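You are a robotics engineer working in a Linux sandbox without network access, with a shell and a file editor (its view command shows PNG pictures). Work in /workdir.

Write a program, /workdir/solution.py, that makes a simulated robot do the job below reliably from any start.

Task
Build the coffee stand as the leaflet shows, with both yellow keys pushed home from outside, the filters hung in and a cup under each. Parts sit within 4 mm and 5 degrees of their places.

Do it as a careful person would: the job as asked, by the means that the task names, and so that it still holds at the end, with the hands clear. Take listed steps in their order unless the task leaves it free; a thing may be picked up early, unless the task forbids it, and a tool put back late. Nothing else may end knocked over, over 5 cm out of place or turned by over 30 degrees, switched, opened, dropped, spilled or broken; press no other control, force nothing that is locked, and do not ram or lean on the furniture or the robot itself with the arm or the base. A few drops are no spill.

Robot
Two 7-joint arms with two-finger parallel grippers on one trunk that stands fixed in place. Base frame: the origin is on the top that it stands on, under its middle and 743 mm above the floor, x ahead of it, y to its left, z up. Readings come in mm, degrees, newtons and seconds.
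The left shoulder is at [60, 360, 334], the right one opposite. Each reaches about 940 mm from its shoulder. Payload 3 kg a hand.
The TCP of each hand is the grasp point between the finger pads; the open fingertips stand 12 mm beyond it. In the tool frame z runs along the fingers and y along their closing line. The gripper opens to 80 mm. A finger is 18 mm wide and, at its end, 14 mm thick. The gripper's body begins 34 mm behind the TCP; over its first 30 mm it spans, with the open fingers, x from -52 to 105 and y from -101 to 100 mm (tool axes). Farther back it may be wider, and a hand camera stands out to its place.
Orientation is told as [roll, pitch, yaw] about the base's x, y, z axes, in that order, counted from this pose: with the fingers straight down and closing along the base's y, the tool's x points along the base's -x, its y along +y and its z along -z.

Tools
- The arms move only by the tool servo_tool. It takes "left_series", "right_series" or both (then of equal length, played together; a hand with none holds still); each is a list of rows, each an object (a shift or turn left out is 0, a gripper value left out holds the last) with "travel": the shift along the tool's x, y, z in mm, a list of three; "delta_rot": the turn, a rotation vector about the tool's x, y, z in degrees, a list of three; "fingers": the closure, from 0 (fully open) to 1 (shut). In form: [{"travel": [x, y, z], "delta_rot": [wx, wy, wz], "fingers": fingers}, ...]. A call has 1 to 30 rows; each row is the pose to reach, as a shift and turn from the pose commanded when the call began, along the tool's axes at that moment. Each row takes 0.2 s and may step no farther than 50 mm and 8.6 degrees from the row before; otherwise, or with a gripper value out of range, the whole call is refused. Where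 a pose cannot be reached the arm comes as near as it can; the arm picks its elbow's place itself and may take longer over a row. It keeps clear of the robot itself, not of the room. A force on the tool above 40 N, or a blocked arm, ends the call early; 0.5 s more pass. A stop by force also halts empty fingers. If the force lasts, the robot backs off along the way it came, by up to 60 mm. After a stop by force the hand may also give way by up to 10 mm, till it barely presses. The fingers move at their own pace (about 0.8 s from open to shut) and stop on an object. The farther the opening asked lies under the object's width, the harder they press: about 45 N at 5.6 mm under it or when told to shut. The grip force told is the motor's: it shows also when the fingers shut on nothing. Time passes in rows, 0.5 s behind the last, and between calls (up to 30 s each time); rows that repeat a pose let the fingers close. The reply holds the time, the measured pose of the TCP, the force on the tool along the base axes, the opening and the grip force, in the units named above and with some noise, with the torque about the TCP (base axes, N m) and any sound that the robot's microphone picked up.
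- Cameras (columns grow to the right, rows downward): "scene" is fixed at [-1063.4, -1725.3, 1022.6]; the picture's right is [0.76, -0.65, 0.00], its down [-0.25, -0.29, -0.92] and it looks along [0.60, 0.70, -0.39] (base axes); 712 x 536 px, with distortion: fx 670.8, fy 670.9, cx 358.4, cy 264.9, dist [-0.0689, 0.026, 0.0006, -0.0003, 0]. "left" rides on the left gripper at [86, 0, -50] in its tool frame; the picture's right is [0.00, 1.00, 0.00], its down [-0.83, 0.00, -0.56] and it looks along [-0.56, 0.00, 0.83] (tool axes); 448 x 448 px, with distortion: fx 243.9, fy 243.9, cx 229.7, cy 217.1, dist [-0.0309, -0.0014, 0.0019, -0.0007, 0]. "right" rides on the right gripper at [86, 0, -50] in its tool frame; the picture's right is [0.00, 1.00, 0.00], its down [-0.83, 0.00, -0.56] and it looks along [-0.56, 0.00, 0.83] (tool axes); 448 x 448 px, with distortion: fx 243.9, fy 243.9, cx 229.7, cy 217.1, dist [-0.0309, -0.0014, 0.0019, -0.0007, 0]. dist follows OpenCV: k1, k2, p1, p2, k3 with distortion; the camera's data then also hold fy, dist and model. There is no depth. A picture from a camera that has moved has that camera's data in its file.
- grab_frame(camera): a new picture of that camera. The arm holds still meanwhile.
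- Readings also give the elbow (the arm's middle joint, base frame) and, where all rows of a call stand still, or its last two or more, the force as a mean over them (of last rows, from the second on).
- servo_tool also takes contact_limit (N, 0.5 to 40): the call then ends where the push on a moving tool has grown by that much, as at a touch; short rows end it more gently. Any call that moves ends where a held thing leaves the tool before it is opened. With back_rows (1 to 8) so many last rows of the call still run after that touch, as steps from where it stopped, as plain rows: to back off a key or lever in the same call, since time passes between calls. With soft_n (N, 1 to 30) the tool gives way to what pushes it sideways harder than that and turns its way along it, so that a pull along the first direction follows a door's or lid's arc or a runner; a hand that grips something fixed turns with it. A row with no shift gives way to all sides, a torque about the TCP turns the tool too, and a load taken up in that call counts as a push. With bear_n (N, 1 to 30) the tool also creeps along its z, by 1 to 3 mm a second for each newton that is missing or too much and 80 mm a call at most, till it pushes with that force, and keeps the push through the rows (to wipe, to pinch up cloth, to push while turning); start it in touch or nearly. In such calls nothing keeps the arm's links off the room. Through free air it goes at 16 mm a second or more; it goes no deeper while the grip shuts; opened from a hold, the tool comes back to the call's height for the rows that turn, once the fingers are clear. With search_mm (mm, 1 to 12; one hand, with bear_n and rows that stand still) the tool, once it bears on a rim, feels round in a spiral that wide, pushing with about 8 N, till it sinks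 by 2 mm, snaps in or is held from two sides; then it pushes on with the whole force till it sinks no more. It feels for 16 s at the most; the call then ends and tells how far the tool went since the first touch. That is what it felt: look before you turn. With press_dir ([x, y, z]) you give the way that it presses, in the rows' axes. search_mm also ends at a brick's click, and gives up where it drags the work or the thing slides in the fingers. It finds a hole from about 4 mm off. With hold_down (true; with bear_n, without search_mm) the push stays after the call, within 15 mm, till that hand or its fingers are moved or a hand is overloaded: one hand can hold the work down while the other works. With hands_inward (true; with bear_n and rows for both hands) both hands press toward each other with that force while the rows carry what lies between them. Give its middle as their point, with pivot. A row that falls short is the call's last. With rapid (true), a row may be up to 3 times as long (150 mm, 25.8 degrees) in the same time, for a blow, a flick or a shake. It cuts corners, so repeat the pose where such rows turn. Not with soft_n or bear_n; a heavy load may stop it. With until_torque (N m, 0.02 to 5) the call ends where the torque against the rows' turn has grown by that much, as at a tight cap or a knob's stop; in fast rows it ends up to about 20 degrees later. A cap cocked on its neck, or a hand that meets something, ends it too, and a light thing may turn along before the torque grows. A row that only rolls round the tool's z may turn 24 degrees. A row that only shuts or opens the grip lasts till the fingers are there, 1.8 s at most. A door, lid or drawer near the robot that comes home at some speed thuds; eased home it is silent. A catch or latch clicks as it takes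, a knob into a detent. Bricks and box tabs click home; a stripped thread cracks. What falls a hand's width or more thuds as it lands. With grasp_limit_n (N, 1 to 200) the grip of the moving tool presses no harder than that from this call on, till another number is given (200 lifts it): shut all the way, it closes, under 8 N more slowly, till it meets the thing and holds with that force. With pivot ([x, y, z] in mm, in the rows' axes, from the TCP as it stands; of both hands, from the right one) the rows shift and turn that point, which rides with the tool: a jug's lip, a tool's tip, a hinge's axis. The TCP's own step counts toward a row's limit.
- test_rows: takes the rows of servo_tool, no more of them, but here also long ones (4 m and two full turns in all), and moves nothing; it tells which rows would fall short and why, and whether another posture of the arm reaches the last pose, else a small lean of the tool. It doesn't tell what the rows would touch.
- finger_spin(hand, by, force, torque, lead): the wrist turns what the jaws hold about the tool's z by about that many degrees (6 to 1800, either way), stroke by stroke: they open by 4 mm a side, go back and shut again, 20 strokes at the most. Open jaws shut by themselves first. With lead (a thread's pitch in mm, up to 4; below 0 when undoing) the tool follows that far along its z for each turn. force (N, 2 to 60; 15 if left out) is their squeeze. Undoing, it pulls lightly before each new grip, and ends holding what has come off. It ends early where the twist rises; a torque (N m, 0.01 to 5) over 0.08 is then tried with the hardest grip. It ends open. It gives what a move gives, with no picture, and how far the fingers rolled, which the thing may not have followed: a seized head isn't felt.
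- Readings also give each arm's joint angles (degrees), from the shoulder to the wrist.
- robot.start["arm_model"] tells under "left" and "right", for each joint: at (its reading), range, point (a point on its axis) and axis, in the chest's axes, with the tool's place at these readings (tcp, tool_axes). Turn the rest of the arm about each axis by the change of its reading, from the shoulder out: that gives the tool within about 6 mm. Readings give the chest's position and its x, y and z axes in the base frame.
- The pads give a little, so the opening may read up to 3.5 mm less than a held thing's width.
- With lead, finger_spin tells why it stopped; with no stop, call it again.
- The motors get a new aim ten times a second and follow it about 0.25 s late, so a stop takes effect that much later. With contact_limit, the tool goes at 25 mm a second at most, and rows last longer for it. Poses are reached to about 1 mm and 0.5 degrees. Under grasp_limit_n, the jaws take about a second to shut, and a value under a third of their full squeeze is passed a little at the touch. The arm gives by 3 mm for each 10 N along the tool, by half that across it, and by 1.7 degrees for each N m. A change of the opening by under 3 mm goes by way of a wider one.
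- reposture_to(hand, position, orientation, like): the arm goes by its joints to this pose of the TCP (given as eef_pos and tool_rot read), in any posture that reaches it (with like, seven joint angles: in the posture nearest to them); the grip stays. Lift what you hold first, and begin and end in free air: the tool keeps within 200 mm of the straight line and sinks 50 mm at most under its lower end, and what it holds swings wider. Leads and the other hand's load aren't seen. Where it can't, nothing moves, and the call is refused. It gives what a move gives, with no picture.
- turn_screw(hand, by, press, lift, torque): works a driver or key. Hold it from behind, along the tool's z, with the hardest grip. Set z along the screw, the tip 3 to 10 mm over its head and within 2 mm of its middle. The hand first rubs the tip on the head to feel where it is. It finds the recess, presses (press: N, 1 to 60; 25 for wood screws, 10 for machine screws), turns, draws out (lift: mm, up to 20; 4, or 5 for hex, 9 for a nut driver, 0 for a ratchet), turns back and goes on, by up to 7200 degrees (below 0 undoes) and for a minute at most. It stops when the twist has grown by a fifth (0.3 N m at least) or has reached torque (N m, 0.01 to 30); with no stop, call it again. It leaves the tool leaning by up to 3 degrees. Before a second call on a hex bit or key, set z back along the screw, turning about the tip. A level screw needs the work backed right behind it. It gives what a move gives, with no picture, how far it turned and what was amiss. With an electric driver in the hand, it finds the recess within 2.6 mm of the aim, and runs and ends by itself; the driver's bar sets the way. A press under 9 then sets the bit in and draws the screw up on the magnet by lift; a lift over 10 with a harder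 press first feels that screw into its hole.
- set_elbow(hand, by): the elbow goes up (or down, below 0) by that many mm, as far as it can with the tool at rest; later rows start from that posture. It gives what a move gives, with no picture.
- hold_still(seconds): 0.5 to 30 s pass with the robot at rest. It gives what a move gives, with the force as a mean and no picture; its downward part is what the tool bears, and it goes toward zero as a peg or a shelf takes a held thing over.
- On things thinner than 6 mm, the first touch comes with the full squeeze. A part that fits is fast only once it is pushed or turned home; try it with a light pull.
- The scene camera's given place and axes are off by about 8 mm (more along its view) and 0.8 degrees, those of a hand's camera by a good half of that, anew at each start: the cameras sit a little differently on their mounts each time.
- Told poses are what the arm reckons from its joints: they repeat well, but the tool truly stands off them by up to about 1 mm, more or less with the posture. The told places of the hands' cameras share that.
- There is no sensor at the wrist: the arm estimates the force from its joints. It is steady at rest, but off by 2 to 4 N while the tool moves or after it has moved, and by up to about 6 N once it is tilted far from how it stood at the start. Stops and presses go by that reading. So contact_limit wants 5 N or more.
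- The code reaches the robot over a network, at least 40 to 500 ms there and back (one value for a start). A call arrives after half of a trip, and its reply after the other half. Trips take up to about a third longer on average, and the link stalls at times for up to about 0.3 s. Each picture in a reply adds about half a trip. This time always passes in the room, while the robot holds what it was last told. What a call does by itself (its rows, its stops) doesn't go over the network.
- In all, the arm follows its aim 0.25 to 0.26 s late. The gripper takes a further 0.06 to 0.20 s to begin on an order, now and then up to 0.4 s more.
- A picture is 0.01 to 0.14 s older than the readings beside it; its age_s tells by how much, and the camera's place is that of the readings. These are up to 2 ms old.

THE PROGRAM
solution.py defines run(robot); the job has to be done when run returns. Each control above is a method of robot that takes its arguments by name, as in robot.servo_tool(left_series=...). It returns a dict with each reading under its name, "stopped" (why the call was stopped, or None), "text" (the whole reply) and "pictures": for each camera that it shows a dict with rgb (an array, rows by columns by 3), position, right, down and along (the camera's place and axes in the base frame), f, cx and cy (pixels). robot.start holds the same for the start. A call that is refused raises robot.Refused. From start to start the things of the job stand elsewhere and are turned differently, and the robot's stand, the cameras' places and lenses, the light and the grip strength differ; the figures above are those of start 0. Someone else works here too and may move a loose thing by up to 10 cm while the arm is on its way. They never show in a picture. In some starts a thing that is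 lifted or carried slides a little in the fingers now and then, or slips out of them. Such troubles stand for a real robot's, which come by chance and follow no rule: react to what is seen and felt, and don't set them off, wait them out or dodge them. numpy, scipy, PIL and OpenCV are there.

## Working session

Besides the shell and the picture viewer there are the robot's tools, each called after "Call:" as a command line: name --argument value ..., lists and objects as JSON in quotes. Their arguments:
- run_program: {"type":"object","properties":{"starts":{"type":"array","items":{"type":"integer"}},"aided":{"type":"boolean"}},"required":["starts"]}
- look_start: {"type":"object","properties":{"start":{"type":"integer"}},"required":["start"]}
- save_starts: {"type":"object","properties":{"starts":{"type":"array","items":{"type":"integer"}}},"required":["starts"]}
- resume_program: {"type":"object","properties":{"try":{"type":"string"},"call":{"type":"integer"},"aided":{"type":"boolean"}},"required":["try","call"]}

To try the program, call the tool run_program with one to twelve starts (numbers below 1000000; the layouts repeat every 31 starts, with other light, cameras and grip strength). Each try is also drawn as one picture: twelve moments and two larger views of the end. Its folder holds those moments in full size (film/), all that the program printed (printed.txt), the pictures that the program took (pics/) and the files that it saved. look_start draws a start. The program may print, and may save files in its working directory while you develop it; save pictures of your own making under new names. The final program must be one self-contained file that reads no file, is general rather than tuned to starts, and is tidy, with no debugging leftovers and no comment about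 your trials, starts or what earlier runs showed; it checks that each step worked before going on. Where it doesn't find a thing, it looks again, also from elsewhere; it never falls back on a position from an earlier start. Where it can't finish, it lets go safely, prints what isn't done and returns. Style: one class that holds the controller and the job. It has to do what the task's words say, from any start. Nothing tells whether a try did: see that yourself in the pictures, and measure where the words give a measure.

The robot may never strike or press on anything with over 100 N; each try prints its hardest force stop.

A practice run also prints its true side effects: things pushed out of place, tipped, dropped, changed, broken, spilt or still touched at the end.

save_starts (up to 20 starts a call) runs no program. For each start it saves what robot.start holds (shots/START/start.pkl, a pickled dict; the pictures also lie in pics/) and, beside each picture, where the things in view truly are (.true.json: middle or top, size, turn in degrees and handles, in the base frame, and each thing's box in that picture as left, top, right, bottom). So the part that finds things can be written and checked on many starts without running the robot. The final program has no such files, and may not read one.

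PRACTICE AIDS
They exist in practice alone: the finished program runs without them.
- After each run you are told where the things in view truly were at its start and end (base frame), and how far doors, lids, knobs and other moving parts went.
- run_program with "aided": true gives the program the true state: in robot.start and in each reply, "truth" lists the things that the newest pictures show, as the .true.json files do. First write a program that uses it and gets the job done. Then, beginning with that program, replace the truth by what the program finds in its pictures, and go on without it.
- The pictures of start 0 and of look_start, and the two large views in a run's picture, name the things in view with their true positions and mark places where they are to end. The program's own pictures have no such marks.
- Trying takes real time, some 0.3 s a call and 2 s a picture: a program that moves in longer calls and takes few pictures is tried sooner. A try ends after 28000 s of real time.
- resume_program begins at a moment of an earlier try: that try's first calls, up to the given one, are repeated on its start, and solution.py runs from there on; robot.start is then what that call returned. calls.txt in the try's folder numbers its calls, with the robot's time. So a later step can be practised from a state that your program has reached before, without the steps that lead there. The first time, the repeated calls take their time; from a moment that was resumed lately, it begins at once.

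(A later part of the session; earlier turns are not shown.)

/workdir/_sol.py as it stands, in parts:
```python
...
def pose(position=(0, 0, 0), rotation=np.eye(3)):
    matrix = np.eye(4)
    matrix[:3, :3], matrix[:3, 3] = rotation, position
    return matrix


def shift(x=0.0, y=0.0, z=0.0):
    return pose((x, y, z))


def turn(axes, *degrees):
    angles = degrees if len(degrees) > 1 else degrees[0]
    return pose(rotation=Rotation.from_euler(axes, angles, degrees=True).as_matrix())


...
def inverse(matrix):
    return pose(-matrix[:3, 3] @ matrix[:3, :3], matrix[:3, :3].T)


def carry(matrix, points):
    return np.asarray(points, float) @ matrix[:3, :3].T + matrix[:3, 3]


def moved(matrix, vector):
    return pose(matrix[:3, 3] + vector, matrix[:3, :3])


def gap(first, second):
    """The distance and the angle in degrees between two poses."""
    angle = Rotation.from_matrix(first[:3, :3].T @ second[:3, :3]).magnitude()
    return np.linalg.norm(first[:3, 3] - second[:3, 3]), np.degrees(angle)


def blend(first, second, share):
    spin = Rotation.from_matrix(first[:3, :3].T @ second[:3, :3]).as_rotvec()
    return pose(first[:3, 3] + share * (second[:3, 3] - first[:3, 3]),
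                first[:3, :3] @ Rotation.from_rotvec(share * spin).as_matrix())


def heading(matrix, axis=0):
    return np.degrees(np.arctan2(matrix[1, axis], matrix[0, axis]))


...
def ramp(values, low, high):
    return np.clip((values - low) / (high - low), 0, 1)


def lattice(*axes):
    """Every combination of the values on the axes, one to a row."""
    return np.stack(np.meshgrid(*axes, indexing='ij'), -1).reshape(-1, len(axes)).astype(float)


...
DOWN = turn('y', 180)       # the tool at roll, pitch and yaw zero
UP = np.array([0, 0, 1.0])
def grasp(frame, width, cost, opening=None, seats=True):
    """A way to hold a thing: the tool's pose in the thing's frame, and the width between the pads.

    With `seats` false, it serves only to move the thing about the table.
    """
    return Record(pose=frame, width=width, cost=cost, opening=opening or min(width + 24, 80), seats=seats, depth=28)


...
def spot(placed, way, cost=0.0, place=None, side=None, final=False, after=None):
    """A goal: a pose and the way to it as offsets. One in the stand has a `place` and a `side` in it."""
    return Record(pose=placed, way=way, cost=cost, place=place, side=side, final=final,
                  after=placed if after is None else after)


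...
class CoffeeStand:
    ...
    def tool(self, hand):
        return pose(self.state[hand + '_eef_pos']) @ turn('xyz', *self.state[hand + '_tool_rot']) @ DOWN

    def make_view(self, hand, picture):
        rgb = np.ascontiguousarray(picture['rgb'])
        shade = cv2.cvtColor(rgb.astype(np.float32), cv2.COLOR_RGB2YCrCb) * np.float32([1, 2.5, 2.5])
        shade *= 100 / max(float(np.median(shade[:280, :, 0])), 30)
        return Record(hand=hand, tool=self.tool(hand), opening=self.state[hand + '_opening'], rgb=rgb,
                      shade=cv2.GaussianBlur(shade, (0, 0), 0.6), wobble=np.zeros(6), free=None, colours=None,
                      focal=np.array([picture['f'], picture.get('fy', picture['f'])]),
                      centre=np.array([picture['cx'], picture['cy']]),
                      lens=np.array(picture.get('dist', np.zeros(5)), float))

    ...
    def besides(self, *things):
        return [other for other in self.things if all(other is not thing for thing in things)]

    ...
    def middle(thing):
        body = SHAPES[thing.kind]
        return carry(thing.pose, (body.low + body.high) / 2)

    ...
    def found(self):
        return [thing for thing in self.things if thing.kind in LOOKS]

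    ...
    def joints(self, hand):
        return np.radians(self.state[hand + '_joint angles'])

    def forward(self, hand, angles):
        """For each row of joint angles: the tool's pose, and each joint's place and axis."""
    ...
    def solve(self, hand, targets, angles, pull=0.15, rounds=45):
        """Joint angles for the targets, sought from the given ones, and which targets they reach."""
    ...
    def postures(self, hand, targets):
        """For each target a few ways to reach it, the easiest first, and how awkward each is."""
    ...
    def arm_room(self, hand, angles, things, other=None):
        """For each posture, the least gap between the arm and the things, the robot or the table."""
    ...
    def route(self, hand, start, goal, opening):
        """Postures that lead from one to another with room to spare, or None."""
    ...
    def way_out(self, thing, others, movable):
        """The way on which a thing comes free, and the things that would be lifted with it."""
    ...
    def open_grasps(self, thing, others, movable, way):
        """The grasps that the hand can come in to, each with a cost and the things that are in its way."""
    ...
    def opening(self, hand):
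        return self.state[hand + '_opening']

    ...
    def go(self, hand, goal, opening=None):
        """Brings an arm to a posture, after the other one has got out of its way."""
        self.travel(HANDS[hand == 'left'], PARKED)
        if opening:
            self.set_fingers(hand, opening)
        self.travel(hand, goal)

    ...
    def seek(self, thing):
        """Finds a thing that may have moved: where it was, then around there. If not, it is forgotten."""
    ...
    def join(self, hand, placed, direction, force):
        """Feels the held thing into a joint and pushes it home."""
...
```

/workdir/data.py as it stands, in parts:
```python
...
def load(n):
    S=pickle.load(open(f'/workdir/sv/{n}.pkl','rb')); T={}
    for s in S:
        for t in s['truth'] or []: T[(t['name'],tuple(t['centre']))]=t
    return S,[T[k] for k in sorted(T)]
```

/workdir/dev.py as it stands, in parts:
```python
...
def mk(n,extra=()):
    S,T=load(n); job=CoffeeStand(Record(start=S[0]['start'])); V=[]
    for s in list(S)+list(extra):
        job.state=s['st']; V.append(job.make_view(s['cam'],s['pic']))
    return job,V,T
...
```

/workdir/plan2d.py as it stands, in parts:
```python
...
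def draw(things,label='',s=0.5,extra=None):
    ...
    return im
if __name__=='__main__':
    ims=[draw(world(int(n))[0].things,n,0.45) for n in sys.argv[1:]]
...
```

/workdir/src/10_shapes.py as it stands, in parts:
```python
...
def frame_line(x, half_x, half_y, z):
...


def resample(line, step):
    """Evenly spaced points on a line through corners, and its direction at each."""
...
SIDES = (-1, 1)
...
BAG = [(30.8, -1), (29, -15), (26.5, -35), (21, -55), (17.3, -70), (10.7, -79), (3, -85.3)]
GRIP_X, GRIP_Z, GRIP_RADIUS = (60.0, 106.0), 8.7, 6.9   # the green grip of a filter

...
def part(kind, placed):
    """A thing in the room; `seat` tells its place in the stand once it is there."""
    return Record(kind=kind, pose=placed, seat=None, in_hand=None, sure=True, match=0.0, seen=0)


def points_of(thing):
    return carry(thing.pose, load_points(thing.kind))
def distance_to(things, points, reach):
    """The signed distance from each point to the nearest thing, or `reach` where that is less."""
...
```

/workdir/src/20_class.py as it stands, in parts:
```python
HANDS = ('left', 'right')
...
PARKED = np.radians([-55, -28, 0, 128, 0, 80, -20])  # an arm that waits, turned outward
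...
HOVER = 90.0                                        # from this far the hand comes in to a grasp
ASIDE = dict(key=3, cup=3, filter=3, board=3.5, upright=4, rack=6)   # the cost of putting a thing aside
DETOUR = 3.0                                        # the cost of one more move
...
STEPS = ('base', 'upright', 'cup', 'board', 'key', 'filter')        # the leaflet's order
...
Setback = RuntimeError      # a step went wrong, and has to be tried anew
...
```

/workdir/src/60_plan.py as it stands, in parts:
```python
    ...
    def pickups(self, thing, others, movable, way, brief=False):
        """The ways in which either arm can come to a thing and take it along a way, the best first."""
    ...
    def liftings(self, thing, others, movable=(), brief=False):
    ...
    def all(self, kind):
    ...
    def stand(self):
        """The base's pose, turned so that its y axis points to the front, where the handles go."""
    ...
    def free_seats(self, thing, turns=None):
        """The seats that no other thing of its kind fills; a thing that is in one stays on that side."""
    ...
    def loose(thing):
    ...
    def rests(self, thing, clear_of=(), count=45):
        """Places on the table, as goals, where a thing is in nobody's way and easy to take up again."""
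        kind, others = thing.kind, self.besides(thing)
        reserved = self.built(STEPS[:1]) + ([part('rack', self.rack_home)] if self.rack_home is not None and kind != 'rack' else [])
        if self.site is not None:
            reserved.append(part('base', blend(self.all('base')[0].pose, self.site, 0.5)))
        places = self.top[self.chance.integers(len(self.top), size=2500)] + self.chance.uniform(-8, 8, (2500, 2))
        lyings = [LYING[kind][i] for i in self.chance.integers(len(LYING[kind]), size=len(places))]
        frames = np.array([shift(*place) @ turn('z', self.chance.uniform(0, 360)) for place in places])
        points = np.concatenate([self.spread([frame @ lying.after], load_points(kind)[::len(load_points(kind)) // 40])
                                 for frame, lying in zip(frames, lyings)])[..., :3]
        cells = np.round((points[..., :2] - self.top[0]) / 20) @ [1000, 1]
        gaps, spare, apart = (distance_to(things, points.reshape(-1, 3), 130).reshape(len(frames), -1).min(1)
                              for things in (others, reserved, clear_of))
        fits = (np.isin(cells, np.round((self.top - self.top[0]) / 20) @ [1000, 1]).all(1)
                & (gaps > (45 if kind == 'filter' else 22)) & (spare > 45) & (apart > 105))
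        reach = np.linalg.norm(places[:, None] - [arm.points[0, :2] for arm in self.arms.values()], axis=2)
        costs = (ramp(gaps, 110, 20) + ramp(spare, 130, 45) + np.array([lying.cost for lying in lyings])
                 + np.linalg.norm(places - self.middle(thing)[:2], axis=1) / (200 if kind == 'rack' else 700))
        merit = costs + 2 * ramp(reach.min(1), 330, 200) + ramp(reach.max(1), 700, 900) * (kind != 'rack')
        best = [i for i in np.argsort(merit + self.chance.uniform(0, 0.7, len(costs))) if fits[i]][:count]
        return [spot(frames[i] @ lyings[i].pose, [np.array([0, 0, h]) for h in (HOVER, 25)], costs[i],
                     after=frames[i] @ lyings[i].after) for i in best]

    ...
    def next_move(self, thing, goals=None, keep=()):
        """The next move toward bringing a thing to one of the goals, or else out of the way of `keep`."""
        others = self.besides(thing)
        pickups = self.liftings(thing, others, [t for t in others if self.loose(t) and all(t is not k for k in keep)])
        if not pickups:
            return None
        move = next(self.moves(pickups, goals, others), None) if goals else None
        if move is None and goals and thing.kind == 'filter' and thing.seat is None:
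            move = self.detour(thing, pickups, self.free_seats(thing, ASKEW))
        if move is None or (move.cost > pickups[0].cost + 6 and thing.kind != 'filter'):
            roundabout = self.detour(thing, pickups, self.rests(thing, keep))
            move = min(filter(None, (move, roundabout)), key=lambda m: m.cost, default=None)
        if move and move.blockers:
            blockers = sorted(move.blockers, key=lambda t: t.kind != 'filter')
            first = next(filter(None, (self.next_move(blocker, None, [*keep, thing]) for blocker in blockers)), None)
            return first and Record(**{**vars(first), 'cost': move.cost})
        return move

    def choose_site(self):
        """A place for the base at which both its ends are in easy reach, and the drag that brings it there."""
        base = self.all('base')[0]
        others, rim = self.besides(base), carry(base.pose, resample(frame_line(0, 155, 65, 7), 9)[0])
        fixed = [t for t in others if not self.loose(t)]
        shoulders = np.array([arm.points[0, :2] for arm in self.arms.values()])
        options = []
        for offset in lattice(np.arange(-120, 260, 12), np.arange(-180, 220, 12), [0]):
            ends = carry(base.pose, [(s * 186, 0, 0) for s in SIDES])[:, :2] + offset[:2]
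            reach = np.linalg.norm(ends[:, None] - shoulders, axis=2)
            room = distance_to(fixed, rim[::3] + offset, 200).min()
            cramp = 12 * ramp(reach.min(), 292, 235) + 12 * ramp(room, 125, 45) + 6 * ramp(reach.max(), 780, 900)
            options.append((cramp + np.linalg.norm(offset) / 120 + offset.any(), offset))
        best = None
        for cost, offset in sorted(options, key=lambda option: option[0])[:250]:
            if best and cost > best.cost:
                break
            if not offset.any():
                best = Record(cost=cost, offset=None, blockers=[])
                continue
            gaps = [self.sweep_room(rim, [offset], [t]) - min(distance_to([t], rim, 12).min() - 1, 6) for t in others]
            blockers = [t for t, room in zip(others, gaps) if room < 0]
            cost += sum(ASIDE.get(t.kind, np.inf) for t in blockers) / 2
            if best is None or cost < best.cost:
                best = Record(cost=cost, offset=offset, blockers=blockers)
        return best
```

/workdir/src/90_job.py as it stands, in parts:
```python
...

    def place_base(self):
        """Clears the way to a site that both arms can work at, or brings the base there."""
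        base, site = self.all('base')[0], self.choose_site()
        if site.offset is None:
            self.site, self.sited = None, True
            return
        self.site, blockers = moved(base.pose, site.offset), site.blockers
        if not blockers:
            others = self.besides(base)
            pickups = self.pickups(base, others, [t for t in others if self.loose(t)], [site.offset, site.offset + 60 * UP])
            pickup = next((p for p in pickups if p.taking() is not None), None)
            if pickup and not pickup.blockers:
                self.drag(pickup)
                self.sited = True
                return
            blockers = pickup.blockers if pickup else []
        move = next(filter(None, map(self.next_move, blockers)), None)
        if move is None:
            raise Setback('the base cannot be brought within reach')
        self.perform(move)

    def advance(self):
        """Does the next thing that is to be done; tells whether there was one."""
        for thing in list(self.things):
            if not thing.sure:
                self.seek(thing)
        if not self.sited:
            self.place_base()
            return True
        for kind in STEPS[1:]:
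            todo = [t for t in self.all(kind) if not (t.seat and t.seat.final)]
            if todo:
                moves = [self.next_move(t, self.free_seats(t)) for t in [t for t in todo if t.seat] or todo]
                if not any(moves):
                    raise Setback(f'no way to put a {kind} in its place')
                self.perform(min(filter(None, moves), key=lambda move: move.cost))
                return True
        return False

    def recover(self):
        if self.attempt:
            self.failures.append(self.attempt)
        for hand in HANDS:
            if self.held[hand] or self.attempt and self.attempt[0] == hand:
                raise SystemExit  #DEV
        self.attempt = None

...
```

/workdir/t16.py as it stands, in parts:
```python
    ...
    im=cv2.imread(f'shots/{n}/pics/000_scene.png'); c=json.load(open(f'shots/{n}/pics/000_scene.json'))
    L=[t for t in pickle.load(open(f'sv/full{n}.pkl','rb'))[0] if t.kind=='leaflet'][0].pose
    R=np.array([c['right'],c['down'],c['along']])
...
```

```bash
cd /workdir; python3 - <<'E'
def sub(f,a,b,c=1):
    s=open(f).read(); assert a in s,(f,a); open(f,'w').write(s.replace(a,b) if c==0 else s.replace(a,b,c))
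s=open('src/60_plan.py').read(); i=s.index("    def choose_site(self):")
s=s[:i]+'''    def choose_site(self):
        """A pose for the base at which both its ends are in easy reach; None if it may stay."""
        base = self.all('base')[0]
        fixed = [t for t in self.besides(base) if not self.loose(t)]
        shoulders = np.array([arm.points[0, :2] for arm in self.arms.values()])
        square = np.clip(-heading(base.pose) % 180 - 90, -24, 24)
        options = []
        for x, y, spin in lattice(np.arange(-120, 260, 12), np.arange(-180, 260, 12), (0, square / 2, square)):
            site = moved(base.pose, (x, y, 0)) @ turn('z', spin)
            reach = np.linalg.norm(carry(site, [(s * 186, 0, 0) for s in SIDES])[:, None, :2] - shoulders, axis=2)
            cramp = 12 * ramp(reach.min(), 305, 250) + 6 * ramp(reach.max(), 780, 900) + abs(square - spin) / 20
            options.append((cramp + np.hypot(x, y) / 150 + bool(x or y or spin), site))
        best, least = None, np.inf
        for cost, site in sorted(options, key=lambda option: option[0])[:400]:
            if cost < least:
                cost += 12 * ramp(distance_to(fixed, carry(site, BASE_RIM), 200).min(), 125, 45)
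                cost += sum(ASIDE.get(t.kind, np.inf) for t in self.swept(site)) / 2
                best, least = (site, cost) if cost < least else (best, least)
        return best if best is not None and max(gap(best, base.pose)) > 1 else None

    def swept(self, site):
        """The things that the base would hit on its way to a site."""
        base = self.all('base')[0]
        shares = np.linspace(0, 1, int(max(gap(base.pose, site)) / 10) + 2)
        points = np.vstack([carry(blend(base.pose, site, share), BASE_RIM) for share in shares])
        return [t for t in self.besides(base)
                if distance_to([t], points, 12).min() < min(distance_to([t], points[:len(BASE_RIM)], 12).min() - 1, 8)]

    def hemmed_in(self, thing):
        """Whether the parts that come before a thing will make it hard to take from where it lies."""
        earlier = STEPS[:STEPS.index(thing.kind)]
        built = self.built(earlier)
        if distance_to(built, points_of(thing), 150).min() > 140:
            return False
        others = [t for t in self.besides(thing) if t.kind not in earlier]
        costs = [next((p.cost for p in self.liftings(thing, things, [t for t in others if self.loose(t)], True)
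                       if p.taking() is not None and p.grasp.seats), np.inf) for things in (others + built, others)]
        return costs[0] > costs[1] + 2
'''
open('src/60_plan.py','w').write(s)
sub('src/10_shapes.py',"GRIP_X, GRIP_Z, GRIP_RADIUS","BASE_RIM = resample(frame_line(0, 155, 65, 7), 10)[0]\nGRIP_X, GRIP_Z, GRIP_RADIUS")
s=open('src/90_job.py').read(); i=s.index("    def place_base(self):"); j=s.index("    def recover(self):")
s=s[:i]+'''    def base_move(self):
        """The next move toward having the base at its site, with room around it; None once that is so."""
        base = self.all('base')[0]
        if not self.sited:
            self.site, self.sited = self.choose_site(), True
        blockers = [] if self.site is None else self.swept(self.site)
        later = (t for t in self.found() if t.kind in STEPS[2:] and not t.seat and not t.cleared)
        for thing in itertools.chain(blockers, filter(self.hemmed_in, later)):
            if move := self.next_move(thing):
                return move
        if self.site is None:
            return None
        others, offset = self.besides(base), (self.site - base.pose)[:3, 3]
        for pickup in [] if blockers else self.pickups(base, others, list(filter(self.loose, others)), [offset]):
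            if pickup.taking() is not None and not pickup.blockers:
                return Record(**vars(pickup), goal=spot(self.site, []))
            if pickup.taking() is not None and (move := self.clearing(pickup)):
                return move
        raise Setback('the base cannot be brought within reach')

    def part_move(self, kind):
        """The next move toward having the parts of a kind in their places; None once they are."""
        todo = [t for t in self.all(kind) if not (t.seat and t.seat.final)]
        moves = [self.next_move(t, self.free_seats(t)) for t in [t for t in todo if t.seat] or todo]
        if todo and not any(moves):
            raise Setback(f'no way to put a {kind} in its place')
        return min(filter(None, moves), key=lambda move: move.cost, default=None)

    def rack_move(self):
        """The next move toward having the rack back at its place; None once it is."""
        rack = next(iter(self.all('rack')), None)
        if rack is None or self.rack_home is None or np.all(np.less(gap(rack.pose, self.rack_home), (20, 12))):
            return None
        homes = [spot(self.rack_home @ shift(x, y) @ turn('z', yaw), LOWERING, np.hypot(x, y) / 10 + abs(yaw) / 8)
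                 for x, y, yaw in lattice((0, -10, 10), (0, -10, 10), (0, -8, 8))]
        others = self.besides(rack)
        homes = [home for home in homes if distance_to(others, points_of(part('rack', home.pose)), 5).min() > 3]
        return next(self.moves(self.liftings(rack, others), homes, others), None)

    def advance(self):
        """Does the next thing that is to be done; tells whether there was one."""
        for thing in list(self.things):
            if not thing.sure:
                self.seek(thing)
        move = None if any(t.seat for t in self.things) else self.base_move()
        for kind in STEPS[1:]:
            move = move or self.part_move(kind)
        move = move or self.rack_move()
        if move:
            self.perform(move)
        return bool(move)

'''+s[j:]
open('src/90_job.py','w').write(s)
sub('src/60_plan.py','''        if move and move.blockers:
            blockers = sorted(move.blockers, key=lambda t: t.kind != 'filter')
            first = next(filter(None, (self.next_move(blocker, None, [*keep, thing]) for blocker in blockers)), None)
            return first and Record(**{**vars(first), 'cost': move.cost})
        return move
''','''        return self.clearing(move, keep) if move and move.blockers else move

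    def clearing(self, move, keep=()):
        """The next move toward having those things out of the way that block a move."""
        for blocker in sorted(move.blockers, key=lambda t: t.kind != 'filter'):
            if first := self.next_move(blocker, None, [*keep, move.thing]):
                return Record(**{**vars(first), 'cost': move.cost})
        return None
''')
sub('src/60_plan.py',"[np.array([0, 0, h]) for h in (HOVER, 25)], costs[i],\n                     after=","LOWERING, costs[i], after=")
sub('src/20_class.py',"ASIDE = dict","LOWERING = [HOVER * UP, 25 * UP]                    # the way on which a thing is put on the table\nASIDE = dict")
sub('src/10_shapes.py',"sure=True,","sure=True, cleared=False,")
E
cat > dry.py <<'E'
from dev import *
import plan2d,warnings
warnings.simplefilter('ignore')
class Dry(CoffeeStand):
    def setq(s,h,q):
        T=s.forward(h,q)[0][0]; s.state=dict(s.state); s.state[h+'_joint angles']=np.degrees(q); s.state[h+'_eef_pos']=T[:3,3]
        s.state[h+'_tool_rot']=Rotation.from_matrix((T@DOWN)[:3,:3]).as_euler('xyz',degrees=True)
    def dump(s,tag,*x):
        pickle.dump(({k:v for k,v in vars(s).items() if k!='robot'},x),open(f'v/st_{s.no}_{tag}.pkl','wb'))
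    def travel(s,h,q):
        if np.abs(s.joints(h)-q).max()<0.03: return
        w=s.route(h,s.joints(h),q,s.opening(h))
        if w is None: s.o.append('!!NOROUTE%d'%s.n); s.dump('route%d'%s.n,h,q)
        s.setq(h,q)
    def set_fingers(s,h,o,**k): s.state=dict(s.state); s.state[h+'_opening']=o
    def sl(s,h,T): s.setq(h,s.solve(h,T[None],s.joints(h)[None],pull=0,rounds=15)[0][0])
    def perform(s,m):
        h=m.hand; t=m.thing
        s.go(h,m.taking(),m.grasp.opening); T=t.pose@m.grasp.pose; s.sl(h,moved(T,m.way[-1])); s.held[h]=t; t.in_hand=inverse(m.grasp.pose); s.set_fingers(h,m.grasp.width)
        if t.kind=='base': s.site=None
        else: s.go(h,m.setting)
        s.held[h]=None; s.set_fingers(h,m.grasp.opening)
        if t.kind=='rack' and s.rack_home is None: s.rack_home=t.pose
        a=T; b=m.goal.pose@m.grasp.pose
        s.o.append('%s%s%s%.0f/%.0f'%(t.kind[0].upper() if m.goal.final else t.kind[:2], '^' if m.goal.place is not None and not m.goal.final else ':',h[0],np.degrees(np.arccos(min(1,-a[2,2]))),np.degrees(np.arccos(min(1,-b[2,2])))))
        t.pose=m.goal.after; t.seat=m.goal if m.goal.place is not None else None; t.cleared=True
        s.sl(h,b@shift(z=-HOVER)); s.n+=1
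def restore(f):
    d,x=pickle.load(open(f,'rb')); job=Dry.__new__(Dry); vars(job).update(d); return job,x
def dry(n):
    job,V,T=mk(n); job.__class__=Dry; job.o=[]; job.n=0; job.no=n; t0=time.time()
    job.things,job.mount,job.table_tint,job.top=pickle.load(open(f'sv/full{n}.pkl','rb')); job.things=[part(t.kind,t.pose) for t in job.things]
    for h in HANDS: job.setq(h,PARKED)
    ims=[plan2d.draw(job.things,str(n),.45)]; fails=0
    while job.n<30:
        try:
            if not job.advance(): break
        except Setback as e:
            job.o.append('!!'+str(e).replace('no way to put a ','').replace(' in its place','')[:12]); job.dump('stuck'); fails+=1
            if fails>1: break
    r=job.all('rack')[0]
    if job.rack_home is not None and gap(r.pose,job.rack_home)[0]>25: job.o.append('!!RACK')
    ims.append(plan2d.draw(job.things,str(n),.45))
    cv2.imwrite(f'v/dry{n}.png',np.hstack(ims))
    print(n,'%ds'%(time.time()-t0),job.n,job.stand()[:2,3].round(),*job.o,flush=True)
if __name__=='__main__':
    for a in sys.argv[1:]: dry(int(a))
E
cat > pr.sh <<'E'
# bash pr.sh script n1 n2 ... : two processes
export OMP_NUM_THREADS=1 OPENBLAS_NUM_THREADS=1; s=$1; shift; a=(); b=(); i=0; for x in "$@"; do if (( i++ % 2 )); then b+=($x); else a+=($x); fi; done
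(python3 $s ${a[@]} > v/o1.txt 2>&1 & sleep 2; python3 $s ${b[@]} > v/o2.txt 2>&1; wait); cat v/o1.txt v/o2.txt | sort -n -s
E
rm -f v/st_*; time bash pr.sh dry.py $(seq 0 30)
```

```text
0 14s 5 [319.   4.] bo:l12/12 cu:r0/0 ba:l0/0 U:r34/56 cu:r30/30 !!upright !!upright
1 18s 16 [339. -51.] bo:l0/0 cu:r0/0 ke:r20/20 ke:l0/0 ba:l0/0 U:r34/56 U:l34/56 C:r0/0 cu:r30/30 C:r30/30 B:l0/0 K:r0/0 K:l0/0 F:r52/21 fi^r31/72 F:l7/7
2 9s 10 [310.   1.] bo:r0/0 ke:l15/15 ba:l0/0 U:r34/56 ra:r30/30 U:r34/56 !!NOROUTE6 C:r0/0 C:r30/30 B:l0/0 K:l0/0 !!key !!key !!RACK
3 22s 16 [317.   4.] bo:r0/0 ke:r0/0 ba:l0/0 U:r12/78 up:r34/34 U:r34/56 C:l30/30 C:r30/30 B:l0/0 K:r0/0 ke:r0/0 K:l0/0 F:r32/68 fi:r47/48 fi^r20/71 F:r32/32
4 48s 22 [313. -11.] bo:r0/0 cu:l0/0 ke:r0/0 cu:r15/15 ke:r0/0 ba:l0/0 up:r12/12 U:r12/78 fi:r20/19 ra:r42/42 up:r34/34 U:l34/56 C:l0/0 C:r0/0 B:r0/0 K:r15/15 K:r15/15 fi^r20/71 F:l32/32 fi^r23/64 F:l7/7 ra:r42/42
5 9s 6 [318.  -9.] bo:l12/12 cu:r0/0 ke:l0/0 ke:r0/0 ba:l0/0 U:l34/56 !!upright !!upright
6 24s 12 [344. -69.] cu:l0/0 ke:l15/15 ba:l0/0 U:l34/56 fi:r22/20 ra:r15/15 up:r34/34 U:l34/56 C:l0/0 C:r0/0 !!NOROUTE10 B:r12/12 K:l0/0 !!key !!key !!RACK
7 22s 17 [337. -26.] bo:r0/0 cu:l0/0 ke:l0/0 ba:l0/0 U:r34/56 fi:r22/13 U:r34/56 C:l0/0 C:r30/30 B:r0/0 K:l0/0 K:r0/0 !!NOROUTE12 F:r21/64 ra:r42/42 fi^r22/71 F:r32/32 ra:r42/42
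8 20s 18 [275. 130.] bo:r0/0 cu:l0/0 ke:l0/0 ba:l12/12 U:r34/56 fi:l3/17 U:l34/56 C:r0/0 C:l30/30 B:r0/0 K:l15/15 ra:l30/30 K:r15/15 F:l30/72 fi:r47/48 fi^r13/60 F:r14/14 ra:l30/30
9 7s 4 [346. -71.] cu:l0/0 ke:l0/0 ba:l0/0 U:r34/56 !!upright !!upright
10 27s 15 [318.  12.] bo:r12/12 cu:r0/0 ba:l0/0 U:r34/56 fi:r40/21 fi:r52/15 ra:l15/15 U:r34/56 C:r0/0 cu:r30/30 C:r30/30 B:l0/0 fi:r20/20 ke:r45/45 K:r15/15 !!key !!key !!RACK
11 19s 12 [351. -76.] bo:l0/0 cu:r0/0 ba:l0/0 U:r34/56 fi:r34/30 fi:r20/20 ra:r30/30 U:r34/56 C:r30/30 cu:r0/0 !!NOROUTE10 C:r30/30 B:l0/0 !!key !!key !!RACK
12 27s 20 [349. -95.] cu:l0/0 cu:r0/0 ke:r0/0 ke:l0/0 ba:l0/0 U:l34/56 fi:r54/22 up:l24/24 U:r12/78 C:l0/0 C:r0/0 B:l0/0 K:l0/0 K:r0/0 fi^r30/72 F:l7/7 ra:r42/42 fi:r34/35 F:r21/64 ra:r42/42
13 14s 3 [311. -95.] cu:l0/0 ba:l0/0 U:r34/56 !!upright !!upright
14 22s 11 [ 312. -189.] bo:r0/0 cu:r0/0 ra:r0/0 ba:l0/0 U:r34/56 fi:r13/21 U:r12/78 !!NOROUTE7 C:l0/0 C:r30/30 B:r24/24 K:l0/0 !!key !!key !!RACK
15 31s 18 [333. -32.] bo:l0/0 ke:l0/0 ba:l0/0 U:r34/56 !!NOROUTE4 ra:r42/42 fi:r45/16 U:r34/56 !!NOROUTE7 C:l0/0 C:r15/15 B:l0/0 K:l15/15 K:r0/0 fi^r30/72 F:l7/7 ra:r30/30 fi^r24/57 F:r7/7 ra:r42/42
16 9s 4 [317.  -5.] bo:l12/12 fi:r40/42 ba:l0/0 U:l34/56 !!upright !!upright
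17 16s 13 [322.  -9.] cu:r0/0 cu:l0/0 ke:l20/20 ba:l0/0 U:r34/56 U:l34/56 C:l0/0 C:r0/0 B:r24/24 K:l0/0 ke:l30/30 K:r0/0 F:l35/36 !!filter !!filter
18 24s 6 [326. -19.] cu:l0/0 cu:l0/0 ke:r0/0 ba:l0/0 U:r34/56 fi:r53/26 !!upright !!upright
19 23s 18 [345. -64.] cu:r0/0 ke:l15/15 ke:l15/15 ba:l0/0 U:r34/56 fi:r30/21 ra:r42/42 U:r34/56 C:r0/0 !!NOROUTE9 C:l0/0 B:r24/24 K:l0/0 K:l0/0 fi^r22/65 F:l7/7 fi^r21/64 F:l7/7 ra:r42/42
20 15s 5 [339. -39.] bo:l0/0 cu:r0/0 ba:l0/0 U:r34/56 fi:r23/23 !!upright !!upright
21 32s 18 [322. -13.] bo:l0/0 ke:r20/20 ba:l0/0 up:r34/34 U:r34/56 up:r0/0 U:l34/56 C:l0/0 C:r0/0 B:l0/0 K:r0/0 K:r30/30 fi^r12/74 F:r45/45 ra:r42/42 fi^r22/64 F:r7/7 ra:r42/42
22 19s 13 [321. -20.] bo:l0/0 ba:l0/0 U:l34/56 fi:r22/22 up:r34/34 U:r34/56 C:l0/0 C:l30/30 B:l0/0 K:r30/30 ke:l0/0 K:l0/0 F:r30/72 !!filter !!filter
23 26s 14 [324. -22.] ke:l15/15 ba:l0/0 U:r34/56 cu:r30/30 up:r34/34 U:r34/56 C:r0/0 C:l0/0 !!NOROUTE8 B:l24/24 K:l0/0 K:r15/15 F:r22/22 fi^r46/46 F:l7/7
24 12s 4 [346. -73.] cu:l0/0 ke:l15/15 ba:l0/0 U:r34/56 !!upright !!upright
25 10s 8 [331. -36.] ba:l0/0 U:r34/56 !!NOROUTE2 !!NOROUTE2 up:l20/20 U:l34/56 C:l0/0 !!NOROUTE5 C:r15/15 !!NOROUTE6 B:l24/24 K:r30/30 !!key !!key
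26 123s 30 [346. -66.] bo:l0/0 cu:r0/0 ke:l0/0 ke:l0/0 ba:l0/0 U:l34/56 up:r34/34 up:r34/34 up:r34/34 up:r34/34 up:r34/34 up:r34/34 up:r34/34 up:r34/34 up:r34/34 up:r34/34 up:r34/34 up:r34/34 up:r34/34 up:r34/34 up:r34/34 up:r34/34 up:r34/34 up:r34/34 up:r34/34 up:r34/34 up:r34/34 up:r34/34 up:r34/34 up:r34/34
27 41s 21 [ 360. -110.] cu:r0/0 ke:l20/20 ke:l15/15 fi:r19/20 ba:l0/0 U:r34/56 ra:r42/42 up:r34/34 U:r34/56 C:l0/0 C:r15/15 B:r12/12 K:l0/0 K:l0/0 fi^r30/72 F:l7/7 ra:r0/0 fi:r34/35 fi^r21/64 F:l0/0 ra:r42/42
28 14s 5 [318. -10.] ke:l20/20 ke:r15/15 ba:l0/0 U:r34/56 ra:l15/15 !!upright !!upright !!RACK
29 31s 19 [336. -39.] bo:l0/0 cu:r0/0 ke:l30/30 ba:l0/0 U:r34/56 fi:r32/26 fi:r56/28 ra:r42/42 U:r34/56 C:r0/0 C:r30/30 B:l0/0 K:r0/0 K:l15/15 fi^r30/72 F:l7/7 fi^r17/58 F:r14/14 ra:r42/42
30 14s 13 [344. -58.] bo:l0/0 ke:r0/0 ba:l0/0 U:r34/56 U:r34/56 C:l0/0 C:r0/0 B:l0/0 K:r0/0 K:r30/30 F:r11/10 fi^r37/35 F:l7/7
real	7m9.765s
user	12m18.409s
sys	0m14.239s
```

```bash
cd /workdir; cat > diag.py <<'E'
from dry import *
from collections import Counter
def reason(job,h,tools,things):
    P,C=job.postures(h,[tools[1]]); low,high=job.arms[h].limits; out=[]
    for q,c in zip(P[0],C[0]):
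        if c==np.inf: break
        f,r=job.solve(h,np.array(tools),np.tile(q,(len(tools),1)),pull=0,rounds=12)
        lim=np.minimum(f-low,high-f).min(0); room=job.arm_room(h,f,things,PARKED).min(); own=job.arm_room(h,f,[],PARKED).min()
        s='ik' if not r.all() else 'jump' if np.abs(f-q).max()>.9 else 'q%d'%(lim.argmin()+1) if lim.min()<.1 else 'self' if own<4 else 'room' if room<4 else 'OK'
        if s=='OK': return s
        out.append(s)
    return out[0] if out else '-'
def explain(job,t,ind=''):
    others=job.besides(t); mov=[o for o in others if job.loose(o)]
    way,burd=job.way_out(t,others,mov); oth=[o for o in others if all(o is not b for b in burd)]
    G=job.open_grasps(t,oth,mov,way)
    print(ind,t.kind,job.middle(t).round(),'yaw',round(heading(t.pose)),'up',t.pose[2,:3].round(2),'way',way[0].round(),'burden',[b.kind for b in burd],'open',len(G),Counter(''.join(b.kind[0] for b in g.blockers) for g in G))
    ok=[]
    for h in HANDS:
        c=Counter()
        for g in G[::max(1,len(G)//120)]:
            tool=t.pose@g.grasp.pose; r=reason(job,h,[tool@shift(z=-HOVER),tool,*(moved(tool,w) for w in way)],[o for o in oth if all(o is not b for b in g.blockers)])
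            c[r+(':'+''.join(b.kind[0] for b in g.blockers)+('' if g.grasp.seats else '-') if r=='OK' else '')]+=1
            if r=='OK': ok.append(g)
        print(ind,'  ',h,dict(c))
    return burd+(min(ok,key=lambda g:g.cost).blockers if ok else [])
if __name__=='__main__':
    ims=[]
    for a in sys.argv[1:]:
        job,_=restore(f'v/st_{a}_stuck.pkl'); kind=next(k for k in STEPS[1:] if any(not(t.seat and t.seat.final) for t in job.all(k))); print('==',a)
        ims.append(plan2d.draw(job.things,a,.45))
        for t in job.all(kind):
            if not(t.seat and t.seat.final):
                for b in explain(job,t): explain(job,b,'      ')
    while len(ims)%3: ims.append(ims[0]*0+255)
    cv2.imwrite('v/m.png',np.vstack([np.hstack(ims[i:i+3]) for i in range(0,len(ims),3)]))
E
python3 diag.py 2 6 10 11 14 25 17 22
```

```text
== 2
 key [490. -79.  11.] yaw 104 up [ 0. -0.  1.] way [ 0.  0. 10.] burden [] open 1 Counter({'': 1})
    left {'room': 1}
    right {'room': 1}
== 6
 key [ 478. -137.   11.] yaw 99 up [ 0. -0.  1.] way [ 0.  0. 10.] burden [] open 0 Counter()
    left {}
    right {}
== 10
 key [470.  13.  11.] yaw 120 up [ 0. -0.  1.] way [ 0.  0. 10.] burden [] open 1 Counter({'': 1})
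    left {'room': 1}
    right {'room': 1}
== 11
 key [ 509. -268.   11.] yaw -105 up [0. 0. 1.] way [ 0.  0. 10.] burden [] open 1 Counter({'': 1})
    left {'room': 1}
    right {'room': 1}
 key [ 509. -159.   11.] yaw -96 up [0. 0. 1.] way [ 0.  0. 10.] burden [] open 1 Counter({'': 1})
    left {'room': 1}
    right {'room': 1}
== 14
 key [434. -13.   8.] yaw 137 up [ 0.  1. -0.] way [ 0.  0. 10.] burden [] open 0 Counter()
    left {}
    right {}
== 25
 key [504.  16.  11.] yaw 109 up [ 0. -0.  1.] way [ 0.  0. 10.] burden [] open 1 Counter({'': 1})
    left {'room': 1}
    right {'room': 1}
== 17
 filter [ 186. -521.   17.] yaw -157 up [-0.36 -0.89  0.3 ] way [ 0.  0. 10.] burden [] open 48 Counter({'': 38, 'r': 10})
    left {'-': 48}
    right {'-': 40, 'ik': 6, 'q4': 2}
== 22
 filter [ 164. -643.   54.] yaw 131 up [ 0.12 -0.01  0.99] way [ 0.  0. 10.] burden [] open 535 Counter({'r': 372, '': 163})
    left {'-': 134}
    right {'ik': 3, 'OK:': 11, '-': 103, 'OK:r': 13, 'q4': 4}
```

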